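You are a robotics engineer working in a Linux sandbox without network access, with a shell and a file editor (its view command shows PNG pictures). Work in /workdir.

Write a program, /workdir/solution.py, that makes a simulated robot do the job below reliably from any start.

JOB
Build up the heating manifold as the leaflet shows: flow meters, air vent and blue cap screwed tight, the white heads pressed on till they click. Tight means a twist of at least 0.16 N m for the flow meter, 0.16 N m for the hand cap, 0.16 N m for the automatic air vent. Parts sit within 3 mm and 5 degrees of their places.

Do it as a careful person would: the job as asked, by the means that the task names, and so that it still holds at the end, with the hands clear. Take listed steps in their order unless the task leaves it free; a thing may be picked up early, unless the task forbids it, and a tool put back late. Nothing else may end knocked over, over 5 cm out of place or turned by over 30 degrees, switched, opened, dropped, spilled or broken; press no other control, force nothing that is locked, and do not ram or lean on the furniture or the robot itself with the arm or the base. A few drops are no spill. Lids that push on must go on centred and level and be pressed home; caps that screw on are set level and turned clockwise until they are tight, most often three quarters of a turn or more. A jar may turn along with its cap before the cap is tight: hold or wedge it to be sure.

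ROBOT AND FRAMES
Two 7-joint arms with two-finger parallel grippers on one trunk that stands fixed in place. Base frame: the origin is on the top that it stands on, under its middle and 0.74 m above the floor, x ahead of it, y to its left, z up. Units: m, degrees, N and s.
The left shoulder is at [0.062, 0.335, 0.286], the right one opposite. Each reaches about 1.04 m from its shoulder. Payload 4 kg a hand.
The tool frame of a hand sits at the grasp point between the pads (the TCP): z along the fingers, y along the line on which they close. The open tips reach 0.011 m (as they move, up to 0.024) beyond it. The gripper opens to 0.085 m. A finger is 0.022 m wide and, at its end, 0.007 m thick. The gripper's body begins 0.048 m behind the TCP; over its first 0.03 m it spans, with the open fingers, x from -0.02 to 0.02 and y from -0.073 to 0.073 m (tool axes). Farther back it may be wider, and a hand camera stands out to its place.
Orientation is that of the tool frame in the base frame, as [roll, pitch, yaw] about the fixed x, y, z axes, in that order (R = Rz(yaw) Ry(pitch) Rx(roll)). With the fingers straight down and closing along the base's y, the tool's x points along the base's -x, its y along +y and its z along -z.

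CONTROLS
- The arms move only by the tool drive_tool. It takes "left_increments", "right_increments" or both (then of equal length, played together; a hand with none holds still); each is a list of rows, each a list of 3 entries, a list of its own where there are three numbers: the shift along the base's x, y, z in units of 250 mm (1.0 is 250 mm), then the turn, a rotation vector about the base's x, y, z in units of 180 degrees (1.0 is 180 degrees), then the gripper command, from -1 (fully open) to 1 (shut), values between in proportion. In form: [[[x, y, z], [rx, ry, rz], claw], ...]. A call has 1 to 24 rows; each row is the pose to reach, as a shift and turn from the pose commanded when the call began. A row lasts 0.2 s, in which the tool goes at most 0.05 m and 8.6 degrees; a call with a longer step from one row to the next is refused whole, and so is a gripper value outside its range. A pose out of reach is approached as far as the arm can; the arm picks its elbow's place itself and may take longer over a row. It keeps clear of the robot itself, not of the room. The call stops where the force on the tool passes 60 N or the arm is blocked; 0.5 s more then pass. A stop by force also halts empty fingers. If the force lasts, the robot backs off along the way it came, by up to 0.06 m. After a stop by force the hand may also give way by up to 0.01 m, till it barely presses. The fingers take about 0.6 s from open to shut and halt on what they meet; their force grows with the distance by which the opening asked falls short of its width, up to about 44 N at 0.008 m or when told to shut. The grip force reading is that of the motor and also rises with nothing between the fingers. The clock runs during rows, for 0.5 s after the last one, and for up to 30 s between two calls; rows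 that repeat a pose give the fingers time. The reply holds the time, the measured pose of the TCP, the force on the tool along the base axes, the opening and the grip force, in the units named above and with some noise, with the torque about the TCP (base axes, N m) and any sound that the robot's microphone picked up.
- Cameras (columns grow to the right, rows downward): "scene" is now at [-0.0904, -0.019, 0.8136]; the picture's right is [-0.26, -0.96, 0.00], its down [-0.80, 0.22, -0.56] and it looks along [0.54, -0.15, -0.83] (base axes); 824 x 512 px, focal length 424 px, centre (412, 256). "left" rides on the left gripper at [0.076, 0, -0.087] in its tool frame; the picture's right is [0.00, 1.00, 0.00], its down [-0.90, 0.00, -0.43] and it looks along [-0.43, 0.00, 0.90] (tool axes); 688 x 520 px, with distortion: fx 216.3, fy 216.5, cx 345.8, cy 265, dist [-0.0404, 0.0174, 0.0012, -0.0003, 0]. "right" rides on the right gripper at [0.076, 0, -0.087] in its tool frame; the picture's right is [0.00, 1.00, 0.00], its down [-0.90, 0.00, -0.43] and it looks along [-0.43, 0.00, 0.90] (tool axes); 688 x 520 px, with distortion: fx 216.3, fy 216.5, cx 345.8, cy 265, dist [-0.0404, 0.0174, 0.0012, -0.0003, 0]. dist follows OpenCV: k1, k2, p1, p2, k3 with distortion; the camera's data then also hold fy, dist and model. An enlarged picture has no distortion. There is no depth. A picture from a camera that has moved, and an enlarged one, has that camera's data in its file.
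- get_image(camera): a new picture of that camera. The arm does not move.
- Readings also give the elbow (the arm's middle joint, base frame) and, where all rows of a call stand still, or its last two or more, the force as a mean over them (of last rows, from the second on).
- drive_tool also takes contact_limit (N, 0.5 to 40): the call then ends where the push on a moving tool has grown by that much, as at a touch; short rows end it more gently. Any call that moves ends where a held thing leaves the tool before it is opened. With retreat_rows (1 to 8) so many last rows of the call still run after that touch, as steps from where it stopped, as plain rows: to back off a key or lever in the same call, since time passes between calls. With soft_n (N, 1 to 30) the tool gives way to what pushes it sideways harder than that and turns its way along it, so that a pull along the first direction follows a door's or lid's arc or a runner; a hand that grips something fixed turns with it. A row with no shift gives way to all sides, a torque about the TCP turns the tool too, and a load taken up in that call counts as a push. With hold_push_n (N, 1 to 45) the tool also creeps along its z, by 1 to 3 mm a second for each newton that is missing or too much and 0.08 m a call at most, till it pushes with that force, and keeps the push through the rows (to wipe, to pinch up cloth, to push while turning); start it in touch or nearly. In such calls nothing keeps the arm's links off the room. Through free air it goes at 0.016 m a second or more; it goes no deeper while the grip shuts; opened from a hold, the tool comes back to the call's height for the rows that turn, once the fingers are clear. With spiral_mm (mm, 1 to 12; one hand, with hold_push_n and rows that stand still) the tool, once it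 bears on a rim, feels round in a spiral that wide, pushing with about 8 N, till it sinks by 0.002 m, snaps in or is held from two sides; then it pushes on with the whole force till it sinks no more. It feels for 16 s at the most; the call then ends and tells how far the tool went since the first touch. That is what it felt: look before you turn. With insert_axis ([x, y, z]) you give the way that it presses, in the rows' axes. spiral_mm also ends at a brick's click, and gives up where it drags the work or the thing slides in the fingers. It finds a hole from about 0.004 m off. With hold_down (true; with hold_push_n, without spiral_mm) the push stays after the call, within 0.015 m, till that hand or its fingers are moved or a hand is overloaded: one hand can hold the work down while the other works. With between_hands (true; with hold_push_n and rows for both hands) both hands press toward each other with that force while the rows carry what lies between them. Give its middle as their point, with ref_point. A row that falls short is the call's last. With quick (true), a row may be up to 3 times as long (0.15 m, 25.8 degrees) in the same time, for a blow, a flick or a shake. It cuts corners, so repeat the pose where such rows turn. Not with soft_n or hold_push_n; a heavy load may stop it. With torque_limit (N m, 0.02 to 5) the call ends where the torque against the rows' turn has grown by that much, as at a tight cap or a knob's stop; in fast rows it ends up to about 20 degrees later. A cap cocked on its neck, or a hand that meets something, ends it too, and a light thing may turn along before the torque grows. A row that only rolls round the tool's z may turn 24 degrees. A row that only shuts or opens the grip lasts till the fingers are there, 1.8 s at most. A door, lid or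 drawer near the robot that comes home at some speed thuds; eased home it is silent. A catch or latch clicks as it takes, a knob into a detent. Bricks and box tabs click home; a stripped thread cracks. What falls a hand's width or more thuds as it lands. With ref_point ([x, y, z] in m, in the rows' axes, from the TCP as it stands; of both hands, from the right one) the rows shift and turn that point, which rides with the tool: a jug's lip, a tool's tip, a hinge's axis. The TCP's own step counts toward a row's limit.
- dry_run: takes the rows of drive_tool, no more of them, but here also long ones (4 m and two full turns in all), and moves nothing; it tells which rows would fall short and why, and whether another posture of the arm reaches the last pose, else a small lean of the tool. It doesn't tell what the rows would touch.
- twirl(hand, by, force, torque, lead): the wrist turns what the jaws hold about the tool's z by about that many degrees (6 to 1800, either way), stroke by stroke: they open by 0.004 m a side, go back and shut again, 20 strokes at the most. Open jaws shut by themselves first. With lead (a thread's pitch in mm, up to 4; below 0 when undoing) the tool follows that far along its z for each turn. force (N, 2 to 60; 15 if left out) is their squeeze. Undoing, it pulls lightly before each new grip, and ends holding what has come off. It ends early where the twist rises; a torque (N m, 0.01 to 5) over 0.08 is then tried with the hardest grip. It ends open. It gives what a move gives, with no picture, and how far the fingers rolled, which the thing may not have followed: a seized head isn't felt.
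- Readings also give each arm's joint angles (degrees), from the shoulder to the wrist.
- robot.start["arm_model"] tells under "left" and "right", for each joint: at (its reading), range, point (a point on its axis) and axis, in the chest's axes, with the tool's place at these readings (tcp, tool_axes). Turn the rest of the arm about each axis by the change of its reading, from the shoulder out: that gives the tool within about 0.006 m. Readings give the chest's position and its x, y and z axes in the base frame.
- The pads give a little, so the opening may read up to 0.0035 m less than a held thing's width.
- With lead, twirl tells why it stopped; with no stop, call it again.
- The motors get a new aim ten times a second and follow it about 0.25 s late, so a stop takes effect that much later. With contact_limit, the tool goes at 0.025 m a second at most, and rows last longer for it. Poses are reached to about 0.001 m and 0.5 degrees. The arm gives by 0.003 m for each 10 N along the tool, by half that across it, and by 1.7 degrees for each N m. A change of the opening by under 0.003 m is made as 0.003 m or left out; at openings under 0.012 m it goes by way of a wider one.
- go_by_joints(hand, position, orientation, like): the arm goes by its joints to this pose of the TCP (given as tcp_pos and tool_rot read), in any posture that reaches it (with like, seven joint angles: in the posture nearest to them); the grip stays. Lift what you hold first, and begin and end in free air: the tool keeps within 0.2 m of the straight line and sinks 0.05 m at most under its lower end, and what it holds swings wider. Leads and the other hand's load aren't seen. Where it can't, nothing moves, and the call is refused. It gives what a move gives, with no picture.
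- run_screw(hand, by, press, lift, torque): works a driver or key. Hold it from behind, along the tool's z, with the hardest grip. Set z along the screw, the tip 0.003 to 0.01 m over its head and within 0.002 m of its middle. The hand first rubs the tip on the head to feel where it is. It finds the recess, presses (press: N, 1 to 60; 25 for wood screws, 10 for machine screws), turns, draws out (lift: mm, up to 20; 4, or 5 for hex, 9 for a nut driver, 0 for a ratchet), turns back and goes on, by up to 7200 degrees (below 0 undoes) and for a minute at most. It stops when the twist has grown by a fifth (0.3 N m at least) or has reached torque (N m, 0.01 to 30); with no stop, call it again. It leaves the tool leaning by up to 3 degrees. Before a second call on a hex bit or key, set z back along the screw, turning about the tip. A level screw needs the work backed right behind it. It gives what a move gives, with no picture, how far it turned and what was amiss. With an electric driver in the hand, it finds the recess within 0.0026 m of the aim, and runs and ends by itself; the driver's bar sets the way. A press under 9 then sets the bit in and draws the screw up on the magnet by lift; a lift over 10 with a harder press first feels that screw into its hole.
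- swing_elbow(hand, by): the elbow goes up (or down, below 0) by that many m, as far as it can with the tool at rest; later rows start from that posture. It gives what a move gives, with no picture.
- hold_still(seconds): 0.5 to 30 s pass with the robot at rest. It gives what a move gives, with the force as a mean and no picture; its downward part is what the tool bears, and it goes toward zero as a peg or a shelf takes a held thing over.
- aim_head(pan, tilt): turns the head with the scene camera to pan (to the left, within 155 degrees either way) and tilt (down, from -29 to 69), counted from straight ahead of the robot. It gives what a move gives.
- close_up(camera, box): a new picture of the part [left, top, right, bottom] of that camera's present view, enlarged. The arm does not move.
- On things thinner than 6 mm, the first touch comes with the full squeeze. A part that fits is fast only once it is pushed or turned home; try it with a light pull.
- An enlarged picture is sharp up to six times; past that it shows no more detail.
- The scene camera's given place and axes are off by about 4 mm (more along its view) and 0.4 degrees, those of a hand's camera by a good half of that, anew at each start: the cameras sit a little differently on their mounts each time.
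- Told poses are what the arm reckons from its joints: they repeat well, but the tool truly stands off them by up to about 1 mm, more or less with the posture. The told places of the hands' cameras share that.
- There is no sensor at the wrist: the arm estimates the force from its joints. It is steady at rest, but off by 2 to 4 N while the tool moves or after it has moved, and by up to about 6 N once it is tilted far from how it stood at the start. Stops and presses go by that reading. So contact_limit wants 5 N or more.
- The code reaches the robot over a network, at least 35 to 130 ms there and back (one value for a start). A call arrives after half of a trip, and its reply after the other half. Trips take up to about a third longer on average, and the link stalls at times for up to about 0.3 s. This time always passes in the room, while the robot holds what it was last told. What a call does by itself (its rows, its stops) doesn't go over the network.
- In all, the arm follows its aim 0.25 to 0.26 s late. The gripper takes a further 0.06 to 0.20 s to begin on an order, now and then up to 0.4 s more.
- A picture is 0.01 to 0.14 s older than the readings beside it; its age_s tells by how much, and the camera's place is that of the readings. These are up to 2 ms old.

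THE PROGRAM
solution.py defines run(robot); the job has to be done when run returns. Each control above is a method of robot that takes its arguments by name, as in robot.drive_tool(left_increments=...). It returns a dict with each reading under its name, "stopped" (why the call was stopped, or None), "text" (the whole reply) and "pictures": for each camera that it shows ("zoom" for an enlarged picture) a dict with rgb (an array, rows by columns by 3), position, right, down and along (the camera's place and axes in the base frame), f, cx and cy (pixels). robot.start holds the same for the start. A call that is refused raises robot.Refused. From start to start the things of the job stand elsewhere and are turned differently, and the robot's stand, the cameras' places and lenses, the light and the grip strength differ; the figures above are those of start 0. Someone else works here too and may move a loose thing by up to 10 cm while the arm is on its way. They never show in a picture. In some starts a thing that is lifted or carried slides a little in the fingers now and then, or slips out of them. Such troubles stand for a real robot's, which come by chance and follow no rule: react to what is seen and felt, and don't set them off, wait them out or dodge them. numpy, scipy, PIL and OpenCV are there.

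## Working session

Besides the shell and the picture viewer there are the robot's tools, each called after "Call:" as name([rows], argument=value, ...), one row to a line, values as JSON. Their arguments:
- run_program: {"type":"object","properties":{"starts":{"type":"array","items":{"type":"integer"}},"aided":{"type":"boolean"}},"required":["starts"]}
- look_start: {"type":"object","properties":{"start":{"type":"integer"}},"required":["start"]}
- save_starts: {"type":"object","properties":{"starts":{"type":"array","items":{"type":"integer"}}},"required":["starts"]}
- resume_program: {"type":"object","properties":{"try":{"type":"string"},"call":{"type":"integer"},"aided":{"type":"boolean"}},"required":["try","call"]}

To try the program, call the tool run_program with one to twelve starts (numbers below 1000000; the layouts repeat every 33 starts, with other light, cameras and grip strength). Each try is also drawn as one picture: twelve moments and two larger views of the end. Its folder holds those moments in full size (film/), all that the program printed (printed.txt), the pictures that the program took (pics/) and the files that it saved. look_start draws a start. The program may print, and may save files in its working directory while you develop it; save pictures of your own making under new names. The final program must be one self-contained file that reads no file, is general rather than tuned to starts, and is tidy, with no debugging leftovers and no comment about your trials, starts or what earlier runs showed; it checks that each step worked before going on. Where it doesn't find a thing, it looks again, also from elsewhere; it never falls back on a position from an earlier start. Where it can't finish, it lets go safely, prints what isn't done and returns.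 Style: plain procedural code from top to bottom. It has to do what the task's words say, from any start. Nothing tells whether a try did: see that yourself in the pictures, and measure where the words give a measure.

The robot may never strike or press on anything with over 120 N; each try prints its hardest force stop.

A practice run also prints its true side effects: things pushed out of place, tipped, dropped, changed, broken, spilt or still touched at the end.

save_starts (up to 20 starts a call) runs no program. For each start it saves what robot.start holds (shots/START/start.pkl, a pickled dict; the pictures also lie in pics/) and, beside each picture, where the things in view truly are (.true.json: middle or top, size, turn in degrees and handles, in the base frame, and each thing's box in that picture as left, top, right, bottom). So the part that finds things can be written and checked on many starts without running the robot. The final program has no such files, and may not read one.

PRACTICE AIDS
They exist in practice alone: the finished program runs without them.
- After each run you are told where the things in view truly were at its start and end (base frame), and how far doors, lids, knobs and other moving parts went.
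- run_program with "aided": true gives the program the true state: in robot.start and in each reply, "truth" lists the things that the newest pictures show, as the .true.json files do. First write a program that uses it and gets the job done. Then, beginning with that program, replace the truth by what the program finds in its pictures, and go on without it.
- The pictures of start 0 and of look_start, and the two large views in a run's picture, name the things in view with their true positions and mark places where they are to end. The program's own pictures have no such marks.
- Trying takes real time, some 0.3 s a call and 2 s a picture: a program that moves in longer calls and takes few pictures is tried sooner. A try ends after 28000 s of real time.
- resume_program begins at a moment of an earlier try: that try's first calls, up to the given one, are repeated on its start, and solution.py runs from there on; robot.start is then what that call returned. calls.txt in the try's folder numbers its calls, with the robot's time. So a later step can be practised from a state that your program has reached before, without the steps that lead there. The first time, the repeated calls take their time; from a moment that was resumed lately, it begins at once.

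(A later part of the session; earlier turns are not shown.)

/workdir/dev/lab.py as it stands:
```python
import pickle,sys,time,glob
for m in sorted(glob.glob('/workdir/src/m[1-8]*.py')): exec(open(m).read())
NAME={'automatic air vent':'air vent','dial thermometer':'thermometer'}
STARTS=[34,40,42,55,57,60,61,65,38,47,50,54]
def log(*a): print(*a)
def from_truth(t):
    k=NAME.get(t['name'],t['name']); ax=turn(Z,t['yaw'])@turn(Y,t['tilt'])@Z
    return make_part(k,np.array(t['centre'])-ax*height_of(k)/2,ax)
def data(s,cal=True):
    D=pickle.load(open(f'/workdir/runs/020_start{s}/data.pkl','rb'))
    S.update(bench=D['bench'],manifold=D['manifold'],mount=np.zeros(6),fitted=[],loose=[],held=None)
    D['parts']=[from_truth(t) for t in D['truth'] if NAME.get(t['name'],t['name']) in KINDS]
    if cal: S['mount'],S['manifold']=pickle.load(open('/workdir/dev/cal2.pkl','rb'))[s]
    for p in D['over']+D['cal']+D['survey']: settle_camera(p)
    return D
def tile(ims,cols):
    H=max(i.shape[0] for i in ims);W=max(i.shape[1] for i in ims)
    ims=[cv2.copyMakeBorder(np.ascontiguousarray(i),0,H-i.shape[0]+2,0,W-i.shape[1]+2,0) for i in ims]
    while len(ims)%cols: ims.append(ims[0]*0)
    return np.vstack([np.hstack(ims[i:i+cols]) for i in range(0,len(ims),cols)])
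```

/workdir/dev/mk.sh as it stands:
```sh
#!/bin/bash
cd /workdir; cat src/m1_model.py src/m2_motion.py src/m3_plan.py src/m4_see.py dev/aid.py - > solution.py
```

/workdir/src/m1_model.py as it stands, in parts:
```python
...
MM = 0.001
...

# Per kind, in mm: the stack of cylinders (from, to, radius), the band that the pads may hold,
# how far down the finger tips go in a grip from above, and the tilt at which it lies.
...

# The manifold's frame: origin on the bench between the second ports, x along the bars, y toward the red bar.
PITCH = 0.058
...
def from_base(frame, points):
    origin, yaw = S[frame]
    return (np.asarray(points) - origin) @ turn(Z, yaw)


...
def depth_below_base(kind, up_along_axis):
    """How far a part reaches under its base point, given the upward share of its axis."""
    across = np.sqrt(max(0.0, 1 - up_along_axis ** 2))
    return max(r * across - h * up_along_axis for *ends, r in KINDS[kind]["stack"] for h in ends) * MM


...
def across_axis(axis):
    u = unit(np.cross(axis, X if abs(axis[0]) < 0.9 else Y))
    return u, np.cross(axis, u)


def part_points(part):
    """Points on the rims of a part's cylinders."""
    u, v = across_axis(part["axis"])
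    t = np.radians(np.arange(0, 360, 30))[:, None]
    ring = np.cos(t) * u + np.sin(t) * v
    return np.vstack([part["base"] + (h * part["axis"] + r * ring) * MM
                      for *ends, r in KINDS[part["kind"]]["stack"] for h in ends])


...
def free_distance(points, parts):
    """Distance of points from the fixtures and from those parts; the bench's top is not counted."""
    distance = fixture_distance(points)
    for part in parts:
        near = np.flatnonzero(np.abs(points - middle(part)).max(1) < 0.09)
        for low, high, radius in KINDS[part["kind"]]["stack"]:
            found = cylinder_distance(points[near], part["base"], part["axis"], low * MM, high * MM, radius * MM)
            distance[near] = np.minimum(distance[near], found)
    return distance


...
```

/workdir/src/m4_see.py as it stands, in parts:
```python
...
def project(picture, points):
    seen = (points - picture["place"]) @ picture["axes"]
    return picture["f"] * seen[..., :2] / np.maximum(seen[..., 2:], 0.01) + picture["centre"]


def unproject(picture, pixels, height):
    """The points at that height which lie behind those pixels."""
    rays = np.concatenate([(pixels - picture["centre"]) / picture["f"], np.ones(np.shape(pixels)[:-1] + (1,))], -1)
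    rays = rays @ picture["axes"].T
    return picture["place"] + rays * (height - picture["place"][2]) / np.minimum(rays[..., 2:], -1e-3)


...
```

```bash
cd /workdir
sed -i 's/^out={}/out={}/' /tmp/t.py; python3 /tmp/t.py >/dev/null
python3 - <<'EOF'
s=open('src/m1_model.py').read()
a=s.index("# Per kind, in mm"); b=s.index("# The manifold's frame")
s=s[:a]+'''WOOD, WHITE, GREY, BLACK, BRASS, RED, BLUE, ANY = range(8)

# Per kind, in mm: its stack of cylinders (from, to, radius, colour), the band that the pads may hold,
# the height of the finger tips in a grip from above, and the tilt at which it lies on the bench.
KINDS = {
    "seat bush": dict(stack=[(0, 17, 8, BLACK)], band=(0, 17, 8), tips=9, lying=90),
    "flow meter": dict(stack=[(0, 18, 14.8, BRASS), (18, 39, 8, WHITE), (39, 41.5, 8, RED), (41.5, 54, 8, WHITE)],
                       band=(0, 18, 14.8), tips=3, lying=101),
    "lock ring": dict(stack=[(0, 0, 8.6, ANY), (0, 12, 13.5, RED), (12, 12, 8.6, ANY)],
                      band=(0, 12, 13.5), tips=2.5, lying=90),
    "air vent": dict(stack=[(0, 17, 14.8, BRASS), (17, 50, 17, BRASS), (50, 52, 15, BRASS), (52, 60, 5, BLACK)],
                     band=(18, 49, 17), tips=26, lying=90),
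    "valve insert": dict(stack=[(0, 17, 8, BRASS), (17, 22, 2.2, WHITE)], band=(0, 17, 8), tips=9, lying=90),
    "hand cap": dict(stack=[(0, 0, 11, ANY), (0, 28, 15.7, BLUE)], band=(0, 28, 15.7), tips=10, lying=90),
    "actuator head": dict(stack=[(0, 0, 12, ANY), (0, 3, 19, WHITE), (3, 9, 19, GREY), (9, 45, 19, WHITE),
                                 (45, 48, 17, WHITE), (48, 48, 10, GREY)], band=(0, 44, 19), tips=22, lying=90),
    "thermometer": dict(stack=[(0, 19, 4, GREY), (19, 31, 20, GREY), (31, 31, 18, WHITE)],
                        band=(19, 31, 20), tips=16, lying=50),
}

'''+s[b:]
s=s.replace('for *ends, r in KINDS[kind]["stack"] for h in ends','for *ends, r, _ in KINDS[kind]["stack"] for h in ends')
s=s.replace('for *ends, r in KINDS[part["kind"]]["stack"] for h in ends','for *ends, r, _ in KINDS[part["kind"]]["stack"] for h in ends')
s=s.replace('for low, high, radius in KINDS[part["kind"]]["stack"]:','for low, high, radius, _ in KINDS[part["kind"]]["stack"]:')
open('src/m1_model.py','w').write(s)
EOF
cat > src/m5_parts.py <<'EOF'

# ---------------------------------------------------------------- drawing what is expected

CIRCLE = np.array([(np.cos(t), np.sin(t)) for t in np.radians(np.arange(0, 360, 15))])


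def fill(canvas, pixels, value):
    cv2.fillConvexPoly(canvas, cv2.convexHull(np.round(np.clip(pixels, -4000, 4000) * 16).astype(np.int32)), value, shift=4)


def draw_part(canvas, picture, part):
    """Paints the colours that a part should show in that picture."""
    stack = KINDS[part["kind"]]["stack"]
    sizes = np.array(stack)[:, :3] * MM
    circle = CIRCLE @ across_axis(part["axis"])
    rims = part["base"] + sizes[:, :2, None, None] * part["axis"] + sizes[:, 2, None, None, None] * circle
    pixels = project(picture, rims)
    eye = (picture["place"] - part["base"]) @ part["axis"]
    below = [i for i in range(len(stack)) if sizes[i, 1] <= eye]
    above = [i for i in range(len(stack)) if sizes[i, 0] >= eye]
    level = [i for i in range(len(stack)) if sizes[i, 0] < eye < sizes[i, 1]]
    for i in below + above[::-1] + level:
        fill(canvas, pixels[i].reshape(-1, 2), stack[i][3])

EOF
cat > /tmp/t.py <<'EOF'
exec(open('/workdir/dev/lab.py').read())
import collections
A=collections.defaultdict(list)
def feat(rgb):
    l=np.log(rgb.astype(np.float32)+10); return np.stack([l.mean(-1),l[...,0]-l[...,1],l[...,1]-l[...,2]],-1)
for s in STARTS:
    D=data(s); refs=[]
    for p in D['survey']:
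        F=feat(cv2.GaussianBlur(p['rgb'],(0,0),0.8)); H,W=F.shape[:2]
        uv=np.stack(np.meshgrid(np.arange(W),np.arange(H)),-1).astype(float)
        B=from_base('bench',unproject(p,uv,0)); on=(B[...,0]>-0.64)&(B[...,0]<-0.005)&(B[...,1]>0.005)&(B[...,1]<0.15)
        lab=np.zeros((H,W),np.uint8)
        for q in D['parts']: draw_part(lab,p,q)
        wood=on&(cv2.dilate(lab,np.ones((5,5)))==0)
        p['F'],p['lab'],p['wood']=F,lab,wood
        if wood.sum()>5000: refs.append(np.median(F[wood],0))
    ref=np.median(refs,0); print(s,ref.round(2),np.std(refs,0).round(3))
    for p in D['survey']:
        A[0].append((p['F'][p['wood']]-ref)[::20])
        B=from_base('bench',unproject(p,uv,0)); ok=B[...,1]<0.17
        for c in (WHITE,GREY,BLACK,BRASS,RED):
            A[c].append((p['F'][(cv2.erode((p['lab']==c).astype('u1'),np.ones((3,3)))>0)&ok]-ref))
ims=[]
for c in (0,WHITE,GREY,BLACK,BRASS,RED):
    V=np.vstack(A[c]); 
    def h(x,y,xr,yr):
        Hh=np.histogram2d(y,x,bins=200,range=[yr,xr])[0][::-1]; im=cv2.applyColorMap((np.log1p(Hh)/np.log1p(Hh.max())*255).astype('u1'),cv2.COLORMAP_INFERNO)
        for v in np.arange(-2,2,0.25):
            X_=int((v-xr[0])/(xr[1]-xr[0])*200); Y_=int((yr[1]-v)/(yr[1]-yr[0])*200)
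            im[:, X_:X_+1]=np.maximum(im[:,X_:X_+1],90 if v==0 else 40) if 0<=X_<200 else im[:,X_:X_+1]
            if 0<=Y_<200: im[Y_]=np.maximum(im[Y_],90 if v==0 else 40)
        return im
    ims.append(np.vstack([h(V[:,1],V[:,2],(-0.5,1),(-0.5,1)),h(V[:,0],V[:,1],(-1.5,0.75),(-0.5,1)),h(V[:,0],V[:,2],(-1.5,0.75),(-0.5,1))]))
cv2.imwrite('/tmp/a.png',tile(ims,6))
EOF
python3 /tmp/t.py
```

```text
34 [4.81 0.22 0.2 ] [0.052 0.012 0.014]
40 [4.87 0.19 0.18] [0.126 0.009 0.007]
42 [4.85 0.1  0.08] [0.07  0.007 0.005]
55 [4.93 0.08 0.1 ] [0.081 0.007 0.009]
57 [5.04 0.12 0.09] [0.104 0.01  0.004]
60 [4.98 0.12 0.08] [0.04  0.006 0.003]
61 [4.94 0.11 0.1 ] [0.08  0.006 0.005]
65 [4.81 0.17 0.19] [0.065 0.012 0.014]
38 [4.79 0.14 0.1 ] [0.15  0.008 0.005]
47 [4.92 0.15 0.12] [0.123 0.013 0.006]
50 [4.94 0.19 0.19] [0.054 0.009 0.007]
54 [5.02 0.16 0.16] [0.132 0.014 0.004]
```

View /tmp/a.png

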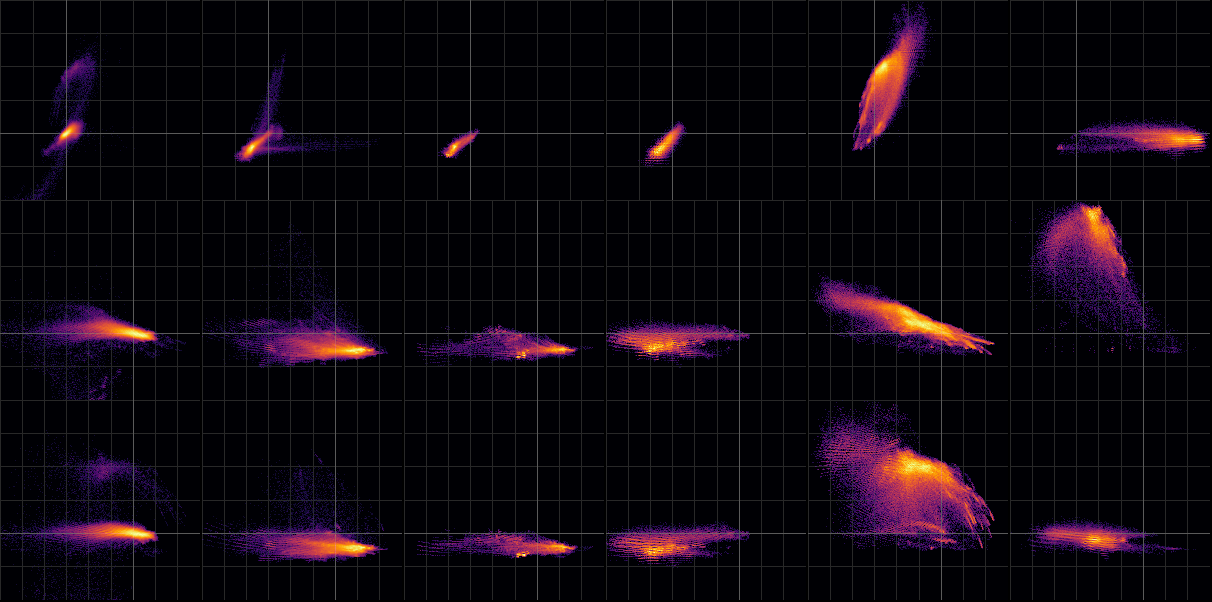

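```bash
cd /workdir; ls -la . src dev runs | head -120; wc -l src/*.py dev/*.py
```

```text
.:
total 76
drwxr-xr-x  8 agent agent  4096 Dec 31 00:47 .
drwxr-xr-x 22 root  root   4096 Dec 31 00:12 ..
drwxr-xr-x  2 agent agent  4096 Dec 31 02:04 dev
drwxr-xr-x  2 agent agent  4096 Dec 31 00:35 pics
drwxr-xr-x 34 agent agent  4096 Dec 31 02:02 runs
drwxr-xr-x 37 agent agent  4096 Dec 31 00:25 shots
-rw-r--r--  1 agent agent 37782 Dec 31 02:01 solution.py
drwxr-xr-x  2 agent agent  4096 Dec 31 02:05 src
drwxr-xr-x  3 agent agent  4096 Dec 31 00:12 start0

dev:
total 68
drwxr-xr-x 2 agent agent 4096 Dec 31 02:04 .
drwxr-xr-x 8 agent agent 4096 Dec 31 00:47 ..
-rw-r--r-- 1 agent agent 6273 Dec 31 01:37 aid.py
-rw-r--r-- 1 agent agent 3546 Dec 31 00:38 ba.py
-rw-r--r-- 1 agent agent 5178 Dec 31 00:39 base.py
-rw-r--r-- 1 agent agent  698 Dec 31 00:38 cal.pkl
-rw-r--r-- 1 agent agent 2425 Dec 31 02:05 cal2.pkl
-rw-r--r-- 1 agent agent 1171 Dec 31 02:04 lab.py
-rwxr-xr-x 1 agent agent  118 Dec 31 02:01 mk.sh
-rw-r--r-- 1 agent agent  708 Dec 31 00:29 mont.py
-rw-r--r-- 1 agent agent 2716 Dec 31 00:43 rect.py
-rw-r--r-- 1 agent agent 1055 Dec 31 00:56 t_fail.py
-rw-r--r-- 1 agent agent  898 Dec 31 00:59 t_far.py
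-rw-r--r-- 1 agent agent 1116 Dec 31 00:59 t_far2.py
-rw-r--r-- 1 agent agent 2200 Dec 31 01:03 t_plan.py

runs:
total 136
drwxr-xr-x 34 agent agent 4096 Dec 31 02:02 .
drwxr-xr-x  8 agent agent 4096 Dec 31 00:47 ..
drwxr-xr-x  3 agent agent 4096 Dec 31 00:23 002_start1
drwxr-xr-x  4 agent agent 4096 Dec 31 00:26 004_start0
drwxr-xr-x  4 agent agent 4096 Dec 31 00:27 005_start0
drwxr-xr-x  4 agent agent 4096 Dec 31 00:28 006_start0
drwxr-xr-x  4 agent agent 4096 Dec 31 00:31 007_start0
drwxr-xr-x  4 agent agent 4096 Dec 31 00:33 008_start0
drwxr-xr-x  4 agent agent 4096 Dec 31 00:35 009_start0
drwxr-xr-x  4 agent agent 4096 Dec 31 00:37 010_start0
drwxr-xr-x  4 agent agent 4096 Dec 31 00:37 010_start15
drwxr-xr-x  4 agent agent 4096 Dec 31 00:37 010_start24
drwxr-xr-x  4 agent agent 4096 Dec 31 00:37 010_start7
drwxr-xr-x  4 agent agent 4096 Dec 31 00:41 011_start0
drwxr-xr-x  4 agent agent 4096 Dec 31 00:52 012_start0
drwxr-xr-x  4 agent agent 4096 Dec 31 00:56 013_start0
drwxr-xr-x  4 agent agent 4096 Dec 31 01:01 014_start0
drwxr-xr-x  4 agent agent 4096 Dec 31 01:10 015_start0
drwxr-xr-x  4 agent agent 4096 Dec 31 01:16 016_start0
drwxr-xr-x  4 agent agent 4096 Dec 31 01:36 017_start0
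drwxr-xr-x  3 agent agent 4096 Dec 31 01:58 018_start0
drwxr-xr-x  4 agent agent 4096 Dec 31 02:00 019_start0
drwxr-xr-x  4 agent agent 4096 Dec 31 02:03 020_start34
drwxr-xr-x  4 agent agent 4096 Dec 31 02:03 020_start38
drwxr-xr-x  4 agent agent 4096 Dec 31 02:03 020_start40
drwxr-xr-x  4 agent agent 4096 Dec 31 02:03 020_start42
drwxr-xr-x  4 agent agent 4096 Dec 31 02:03 020_start47
drwxr-xr-x  4 agent agent 4096 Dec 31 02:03 020_start50
drwxr-xr-x  4 agent agent 4096 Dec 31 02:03 020_start54
drwxr-xr-x  4 agent agent 4096 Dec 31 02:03 020_start55
drwxr-xr-x  4 agent agent 4096 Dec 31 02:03 020_start57
drwxr-xr-x  4 agent agent 4096 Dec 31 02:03 020_start60
drwxr-xr-x  4 agent agent 4096 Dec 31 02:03 020_start61
drwxr-xr-x  4 agent agent 4096 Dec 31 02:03 020_start65

src:
total 56
drwxr-xr-x 2 agent agent  4096 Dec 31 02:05 .
drwxr-xr-x 8 agent agent  4096 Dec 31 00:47 ..
-rw-r--r-- 1 agent agent 12900 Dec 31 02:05 m1_model.py
-rw-r--r-- 1 agent agent  5805 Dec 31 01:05 m2_motion.py
-rw-r--r-- 1 agent agent  9576 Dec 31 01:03 m3_plan.py
-rw-r--r-- 1 agent agent  5185 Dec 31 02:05 m4_see.py
-rw-r--r-- 1 agent agent  1093 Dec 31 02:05 m5_parts.py
  286 src/m1_model.py
  137 src/m2_motion.py
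  177 src/m3_plan.py
  109 src/m4_see.py
   24 src/m5_parts.py
  114 dev/aid.py
   62 dev/ba.py
  108 dev/base.py
   20 dev/lab.py
   15 dev/mont.py
   45 dev/rect.py
   19 dev/t_fail.py
   14 dev/t_far.py
   15 dev/t_far2.py
   37 dev/t_plan.py
 1182 total
```

```bash
cd /workdir; cat src/m1_model.py src/m2_motion.py
```

```text
"""Builds up the heating manifold with the right arm, in the order of the leaflet.

Lengths are in metres and angles in degrees, unless a table says otherwise.
A part is a dict: its kind, the middle of its base and its axis from base to top.
"""
import cv2
import numpy as np
from scipy.ndimage import map_coordinates
from scipy.optimize import least_squares
from scipy.spatial.transform import Rotation

MM = 0.001
X, Y, Z = np.eye(3)

WOOD, WHITE, GREY, BLACK, BRASS, RED, BLUE, ANY = range(8)

# Per kind, in mm: its stack of cylinders (from, to, radius, colour), the band that the pads may hold,
# the height of the finger tips in a grip from above, and the tilt at which it lies on the bench.
KINDS = {
    "seat bush": dict(stack=[(0, 17, 8, BLACK)], band=(0, 17, 8), tips=9, lying=90),
    "flow meter": dict(stack=[(0, 18, 14.8, BRASS), (18, 39, 8, WHITE), (39, 41.5, 8, RED), (41.5, 54, 8, WHITE)],
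                       band=(0, 18, 14.8), tips=3, lying=101),
    "lock ring": dict(stack=[(0, 0, 8.6, ANY), (0, 12, 13.5, RED), (12, 12, 8.6, ANY)],
                      band=(0, 12, 13.5), tips=2.5, lying=90),
    "air vent": dict(stack=[(0, 17, 14.8, BRASS), (17, 50, 17, BRASS), (50, 52, 15, BRASS), (52, 60, 5, BLACK)],
                     band=(18, 49, 17), tips=26, lying=90),
    "valve insert": dict(stack=[(0, 17, 8, BRASS), (17, 22, 2.2, WHITE)], band=(0, 17, 8), tips=9, lying=90),
    "hand cap": dict(stack=[(0, 0, 11, ANY), (0, 28, 15.7, BLUE)], band=(0, 28, 15.7), tips=10, lying=90),
    "actuator head": dict(stack=[(0, 0, 12, ANY), (0, 3, 19, WHITE), (3, 9, 19, GREY), (9, 45, 19, WHITE),
                                 (45, 48, 17, WHITE), (48, 48, 10, GREY)], band=(0, 44, 19), tips=22, lying=90),
    "thermometer": dict(stack=[(0, 19, 4, GREY), (19, 31, 20, GREY), (31, 31, 18, WHITE)],
                        band=(19, 31, 20), tips=16, lying=50),
}

# The manifold's frame: origin on the bench between the second ports, x along the bars, y toward the red bar.
PITCH = 0.058
BAR_Y = {"red": 0.040, "blue": -0.040}
PORT_TOP = {"red": 0.106, "blue": 0.080}
MANIFOLD_BOXES = [  # in mm: x from, to, y from, to, z from, to
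    (-120, 135, -78, 78, 0, 12),  # base board
    (-86, 134, -56, -24, 0, 60), (-86, 134, 24, 56, 0, 86),  # bars
    (-122, -86, -54, -26, 30, 58), (-122, -86, 26, 54, 56, 84),  # valves
    (-106, -92, -59, -21, 58, 77), (-106, -92, 21, 59, 84, 103),  # their handles
]

# The bench's frame: origin at the corner between its right edge and its edge at the wall, x toward the wall.
BENCH_LENGTH = 0.645
BENCH_BOXES = [
    (19, 300, -600, 1500, -100, 1500),  # wall
    (-98, -48, 118, 168, 0, 19),  # wooden block
    (-539, -111, 358, 900, 60, 76),  # deck under the leaflet
    (-528, -491, 369, 900, 0, 60), (-158, -119, 369, 900, 0, 60),  # its legs
]
LEAFLET = (-539, -115, (359, 76), (510, 334))  # x from, to, then y and z of its lower and upper edge

S = {}  # the robot, its last readings and what is known of the bench


class Failed(Exception):
    """A step did not work out."""


# ---------------------------------------------------------------- geometry

def unit(v):
    v = np.asarray(v, float)
    return v / np.linalg.norm(v, axis=-1, keepdims=True)


def turn(axis, angle):
    """Rotation matrices about one axis, for one angle or an array of them."""
    k = np.cross(np.eye(3), axis)
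    a = np.radians(angle)[..., None, None]
    return np.eye(3) + np.sin(a) * k + (1 - np.cos(a)) * (k @ k)


def angle_between(a, b):
    return float(np.degrees(np.arccos(np.clip(np.dot(a, b), -1, 1))))


def tool_axes(closing, along):
    return np.stack([np.cross(closing, along), closing, along], -1)


def downward(heading):
    """The tool straight down, with its camera on the side of that heading."""
    return turn(Z, heading) @ np.diag([1.0, -1.0, -1.0])


def to_base(frame, points):
    """frame is "manifold" or "bench"."""
    origin, yaw = S[frame]
    return origin + np.asarray(points) @ turn(Z, yaw).T


def from_base(frame, points):
    origin, yaw = S[frame]
    return (np.asarray(points) - origin) @ turn(Z, yaw)


def port(bar, number):
    """The middle of a port's upper rim; number 1 is next to the valve handle."""
    return to_base("manifold", [(number - 2) * PITCH, BAR_Y[bar], PORT_TOP[bar]])


def make_part(kind, base, axis=Z):
    return dict(kind=kind, base=np.array(base, float), axis=unit(axis))


def height_of(kind):
    return KINDS[kind]["stack"][-1][1] * MM


def middle(part):
    return part["base"] + part["axis"] * height_of(part["kind"]) / 2


def depth_below_base(kind, up_along_axis):
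    """How far a part reaches under its base point, given the upward share of its axis."""
    across = np.sqrt(max(0.0, 1 - up_along_axis ** 2))
    return max(r * across - h * up_along_axis for *ends, r, _ in KINDS[kind]["stack"] for h in ends) * MM


def resting(kind, xy, tilt, heading):
    """The part at rest on the bench, with its middle over xy."""
    axis = turn(Z, heading) @ turn(Y, tilt) @ Z
    base = np.array([xy[0], xy[1], 0.0]) - axis * height_of(kind) / 2
    base[2] = depth_below_base(kind, axis[2])
    return make_part(kind, base, axis)


def across_axis(axis):
    u = unit(np.cross(axis, X if abs(axis[0]) < 0.9 else Y))
    return u, np.cross(axis, u)


def part_points(part):
    """Points on the rims of a part's cylinders."""
    u, v = across_axis(part["axis"])
    t = np.radians(np.arange(0, 360, 30))[:, None]
    ring = np.cos(t) * u + np.sin(t) * v
    return np.vstack([part["base"] + (h * part["axis"] + r * ring) * MM
                      for *ends, r, _ in KINDS[part["kind"]]["stack"] for h in ends])


# ---------------------------------------------------------------- arm and gripper

def learn_arm(start):
    model, chest = start["arm_model"]["right"], np.array(start["chest position"])
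    S["arm"] = dict(at=np.array(model["at"]), axis=unit(model["axis"]), point=np.array(model["point"]) + chest,
                    tcp=np.array(model["tcp"]) + chest, axes=np.array(model["tool_axes"]).T,
                    range=np.array(model["range"]))


def forward(joints):
    """Tool places, tool axes, joint places and joint axes for rows of joint angles."""
    arm, joints = S["arm"], np.atleast_2d(joints)
    rot, shift, places, axes = np.tile(np.eye(3), (len(joints), 1, 1)), 0.0, [], []
    for j in range(7):
        places.append(rot @ arm["point"][j] + shift)
        axes.append(rot @ arm["axis"][j])
        rot = rot @ turn(arm["axis"][j], joints[:, j] - arm["at"][j])
        shift = places[-1] - rot @ arm["point"][j]
    return rot @ arm["tcp"] + shift, rot @ arm["axes"], np.stack(places, 1), np.stack(axes, 1)


def inverse(places, rots):
    """Elbow-up joint angles for tool poses, and the room left to the nearest limit (below 0: out of reach)."""
    arm, places, rots = S["arm"], np.atleast_2d(places), np.reshape(rots, (-1, 3, 3))
    joints = np.tile([0, 35, 0, 85, 0, 60, 0.0], (len(places), 1))
    wrist = places - 0.31 * rots[:, :, 2] - arm["point"][1]
    joints[:, 0] = np.degrees(np.arctan2(wrist[:, 1], wrist[:, 0]))
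    free = [0, 1, 3, 4, 5]
    for _ in range(22):
        p, r, points, axes = forward(joints)
        error = np.hstack([places - p, 0.3 * (rots[:, :, 2] - r[:, :, 2])])
        jac = np.concatenate([np.cross(axes, p[:, None] - points), 0.3 * np.cross(axes, r[:, None, :, 2])], 2)[:, free]
        step = np.linalg.solve(jac @ jac.transpose(0, 2, 1) + 1e-4 * np.eye(5), jac @ error[..., None])[..., 0]
        joints[:, free] += np.clip(np.degrees(step), -20, 20)
    _, r, _, axes = forward(joints)
    joints[:, 6] = np.degrees(np.arctan2(np.sum(np.cross(r[:, :, 0], rots[:, :, 0]) * axes[:, 6], 1),
                                         np.sum(r[:, :, 0] * rots[:, :, 0], 1)))
    room = np.minimum(joints - arm["range"][:, 0], arm["range"][:, 1] - joints).min(1)
    room = np.minimum(room, np.minimum(joints[:, 3] - 15, joints[:, 5] - 5))  # keep off the stretched postures
    return joints, np.where(np.linalg.norm(error, axis=1) < MM, room, -99)


def tip_reach(opening):
    """How far the finger tips stand beyond the TCP."""
    return np.sqrt(0.057 ** 2 - (opening / 2 - 0.006) ** 2) - 0.0328


def grid(xs, ys, zs, radius):
    return [(x, y, z, radius) for x in xs for y in ys for z in zs]


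def hand_spheres(opening):
    """The gripper as spheres in the tool frame: rows of x, y, z and radius."""
    half, tip = opening / 2 / MM, tip_reach(opening) / MM
    knuckle = np.array([half + 25.5, tip - 51])
    heel = np.array([np.interp(half, [0, 10, 19, 30], [54.5, 58.5, 60, 62]), np.interp(half, [0, 19, 43], [-63, -73, -86])])
    finger = grid([-11, -4, 4, 11], [half, half + 7.5], [tip, tip - 7, tip - 16, tip - 27, tip - 38], 0)
    finger += grid([-6.5, 6.5], [half + 14], [tip - 7, tip - 18, tip - 29], 0)
    finger += grid([-7, 7], [half + 14], [tip - 42], 6) + grid([-11, 0, 11], [half + 3], [tip - 48], 6)
    for share in (0, 0.5, 1):
        y, z = knuckle + share * (heel - knuckle)
        finger += grid([-8, 0, 8], [y], [z], 7)
    body = grid([-10, 10], [-30, -15, 0, 15, 30], [-59], 11) + grid([-12, 12], [-25, 0, 25], [-88], 24)
    body += grid([0], [0], [-112, -135, -160, -190, -220, -250, -280], 42)
    body += grid([-42], [-6, 6], [-95, -111], 16) + grid([55, 80], [0], [-98, -110], 19)
    body += grid([35, 60], [-28, 0, 28], [-154], 25)
    finger = np.array(finger)
    return np.vstack([finger, finger * [1, -1, 1, 1], body]) * MM


def carried_spheres(held):
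    points = part_points(held)
    return np.c_[points, np.zeros(len(points))]


# ---------------------------------------------------------------- clearances

def boxes_distance(x, y, z, boxes):
    distance = np.full(x.shape, np.inf, x.dtype)
    for x0, x1, y0, y1, z0, z1 in boxes:
        a, b, c = np.maximum(x0 - x, x - x1), np.maximum(y0 - y, y - y1), np.maximum(z0 - z, z - z1)
        outside = np.sqrt(np.maximum(a, 0) ** 2 + np.maximum(b, 0) ** 2 + np.maximum(c, 0) ** 2)
        distance = np.minimum(distance, outside + np.minimum(np.maximum(np.maximum(a, b), c), 0))
    return distance


def cylinder_distance(points, base, axis, low, high, radius):
    offset = points - base
    along = offset @ axis
    out = np.sqrt(np.maximum(np.sum(offset ** 2, -1) - along ** 2, 0)) - radius
    over = np.maximum(low - along, along - high)
    return np.hypot(np.maximum(out, 0), np.maximum(over, 0)) + np.minimum(np.maximum(out, over), 0)


def fixture_distance(points):
    """Distance of points from the manifold, the leaflet, the block and the wall."""
    x, y, z = np.ascontiguousarray(from_base("bench", points).T / MM, np.float32)
    near, far, foot, top = LEAFLET
    run, rise = unit(np.subtract(top, foot))
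    leaflet = np.max([(z - foot[1]) * run - (y - foot[0]) * rise, near - x, x - far, z - top[1], foot[1] - z], 0)
    distance = np.minimum(leaflet, boxes_distance(x, y, z, BENCH_BOXES))
    x, y, z = np.ascontiguousarray(from_base("manifold", points).T / MM, np.float32)
    distance = np.minimum(distance, boxes_distance(x, y, z, MANIFOLD_BOXES))
    beside_port = x - np.clip(np.round(x * MM / PITCH), -1, 2) * PITCH / MM
    for bar in BAR_Y:
        out, over = np.hypot(beside_port, y - BAR_Y[bar] / MM) - 13.5, z - PORT_TOP[bar] / MM
        distance = np.minimum(distance, np.hypot(np.maximum(out, 0), np.maximum(over, 0)) + np.minimum(np.maximum(out, over), 0))
    return distance * MM


def free_distance(points, parts):
    """Distance of points from the fixtures and from those parts; the bench's top is not counted."""
    distance = fixture_distance(points)
    for part in parts:
        near = np.flatnonzero(np.abs(points - middle(part)).max(1) < 0.09)
        for low, high, radius, _ in KINDS[part["kind"]]["stack"]:
            found = cylinder_distance(points[near], part["base"], part["axis"], low * MM, high * MM, radius * MM)
            distance[near] = np.minimum(distance[near], found)
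    return distance


def clearance(places, rots, spheres, parts, bench_allowance=0.0):
    """For each tool pose, the narrowest gap between the spheres and the surroundings."""
    points = np.reshape(places, (-1, 1, 3)) + spheres[:, :3] @ np.reshape(rots, (-1, 3, 3)).transpose(0, 2, 1)
    distance = free_distance(points.reshape(-1, 3), parts).reshape(points.shape[:2])
    is_pad = spheres[:, 3] == 0
    distance = np.minimum(distance, points[..., 2] + bench_allowance * is_pad)
    return (distance - spheres[:, 3]).min(1)


def forearm_clearance(joints):
    places = forward(joints)[2]
    share = np.linspace(0, 1, 5)[:, None]
    points = places[:, 3, None] * (1 - share) + places[:, 5, None] * share
    distance = np.minimum(fixture_distance(points.reshape(-1, 3)), points[..., 2].ravel())
    return distance.reshape(len(places), -1).min(1) - 0.06


def others(part=None):
    return [p for p in S["loose"] + S["fitted"] if p is not part]


# ---------------------------------------------------------------- moving

def note(reply):
    S["reply"] = reply
    return reply


def tool_pose(hand="right"):
    reply = S["reply"]
    return np.array(reply[hand + "_tcp_pos"]), Rotation.from_euler("xyz", reply[hand + "_tool_rot"], degrees=True).as_matrix()


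def opening():
    return S["reply"]["right_opening"]


def claw_for(width):
    return float(np.clip(1 - width / 0.04265, -1, 1))


def drive(places, rots, hand="right", **options):
    """Plays tool poses as rows; True if no call was stopped."""
    for first in range(0, len(places), 20):
        place, rot = tool_pose(hand)
        claw = claw_for(S["width"]) if hand == "right" else -1.0
        rows = [[((p - place) / 0.25).tolist(), (Rotation.from_matrix(r @ rot.T).as_rotvec() / np.pi).tolist(), claw]
                for p, r in zip(places[first:first + 20], rots[first:first + 20])]
        if note(S["robot"].drive_tool(**{hand + "_increments": rows}, **options))["stopped"]:
            return False
    return True


def straight(goal, goal_rot=None, step=0.04, hand="right", **options):
    """Moves the tool along a straight line; True if it was not stopped."""
    place, rot = tool_pose(hand)
    swing = Rotation.from_matrix((rot if goal_rot is None else goal_rot) @ rot.T).as_rotvec()
    count = int(max(np.linalg.norm(goal - place) / step, np.degrees(np.linalg.norm(swing)) / 7)) + 1
    share = np.arange(1, count + 1)[:, None] / count
    return drive(place + share * (goal - place), Rotation.from_rotvec(share * swing).as_matrix() @ rot, hand, **options)


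def stand(rows=2, **options):
    """Rows that keep the pose last commanded."""
    row = [[0, 0, 0], [0, 0, 0], claw_for(S["width"])]
    return note(S["robot"].drive_tool(right_increments=[row] * rows, **options))


def set_opening(width):
    S["width"] = width
    stand()


def reached(goal, goal_rot, within=0.004):
    place, rot = tool_pose()
    return np.linalg.norm(place - goal) < within and Rotation.from_matrix(rot @ goal_rot.T).magnitude() < np.radians(3)


def joint_path(corners):
    """Joint angles along straight lines between those postures, close enough to be played as rows."""
    path = [corners[0]]
    for a, b in zip(corners, corners[1:]):
        places, rots = forward(np.linspace(a, b, 21))[:2]
        shift = np.linalg.norm(np.diff(places, axis=0), axis=1).max() * 20
        swing = np.degrees(Rotation.from_matrix(rots[1:] @ rots[:-1].transpose(0, 2, 1)).magnitude().max()) * 20
        path += list(np.linspace(a, b, int(max(shift / 0.04, swing / 7)) + 2)[1:])


def plan_way(goal, goal_rot):
    """The lowest free way to a tool pose: up, across and down. Returns joint angles."""
    place, rot = tool_pose()
    spheres = hand_spheres(max(S["width"], opening()))
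    if S["held"]:
        spheres = np.vstack([spheres, carried_spheres(S["held"])])
    obstacles = others()
    wanted = min(0.015, clearance([place, goal], [rot, goal_rot], spheres, obstacles).min() - 0.002)
    home = inverse(S["home"], downward(0))[0]
    lifts = np.array([0, 0.03, 0.06, 0.1, 0.15, 0.2])
    ups, up_room = inverse(place + np.outer(lifts, Z), [rot] * len(lifts))
    downs, down_room = inverse(goal + np.outer(lifts, Z), [goal_rot] * len(lifts))
    if down_room[0] < 0:
        raise Failed("a pose is out of reach")
    if up_room[0] < -20:
        ups[0] = S["reply"]["right_joint angles"]
    pairs = sorted(((i, j) for i in range(len(lifts)) for j in range(len(lifts))
                    if (up_room[1:i + 1] > 0).all() and (down_room[:j + 1] > 0).all()), key=sum)
    for via in ([], list(home)):
        for i, j in pairs:
            path = joint_path([ups[0], ups[i]][:1 + (i > 0)] + via + [downs[j], downs[0]][j == 0:])
            fine = np.vstack([path, (path[1:] + path[:-1]) / 2])
            if clearance(*forward(fine)[:2], spheres, obstacles).min() >= wanted and forearm_clearance(fine).min() > 0:
                return path
    raise Failed("no free way")


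def travel(goal, goal_rot):
    """Takes the tool to a pose through free air."""
    for _ in range(3):
        path = plan_way(goal, goal_rot)
        places, rots = forward(path[1:])[:2]
        places[-1], rots[-1] = goal, goal_rot
        had = S["held"]
        free = drive(places, rots)
        if had and lost_hold():
            raise Failed("the " + had["kind"] + " slipped out")
        if free and reached(goal, goal_rot):
            drift = np.abs(np.array(S["reply"]["right_joint angles"]) - path[-1])
            if drift.max() > 90: log("drift", drift.round(0), path[-1].round(0))
            return
        log("travel short", S["reply"]["stopped"], tool_pose()[0] - goal, S["reply"]["right_joint angles"], path[-1].round(0))
        straighten_arm()
    raise Failed("the arm does not get there")


def straighten_arm():
    """Lifts the tool and brings the arm into its elbow-up posture over the middle of the bench."""
    place, _ = tool_pose()
    straight(np.array([place[0], place[1], max(place[2], S["home"][2])]))
    joints = inverse(S["home"], downward(0))[0][0]
    note(S["robot"].go_by_joints(hand="right", position=S["home"].tolist(), like=joints.tolist(),
                                 orientation=Rotation.from_matrix(downward(0)).as_euler("xyz", degrees=True).tolist()))


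def park_left_arm():
    place, rot = tool_pose("left")
    straight(np.array([place[0] - 0.03, place[1], 0.46]), rot, hand="left")
    straight(np.array([0.33, 0.45, 0.46]), rot, hand="left")


def lost_hold():
    """True, and the hand counts as empty, if the fingers have closed past the part that they held."""
    if S["held"] and opening() < 2 * KINDS[S["held"]["kind"]]["band"][2] * MM - 0.006:
        S["held"] = None
        return True
    return False
```

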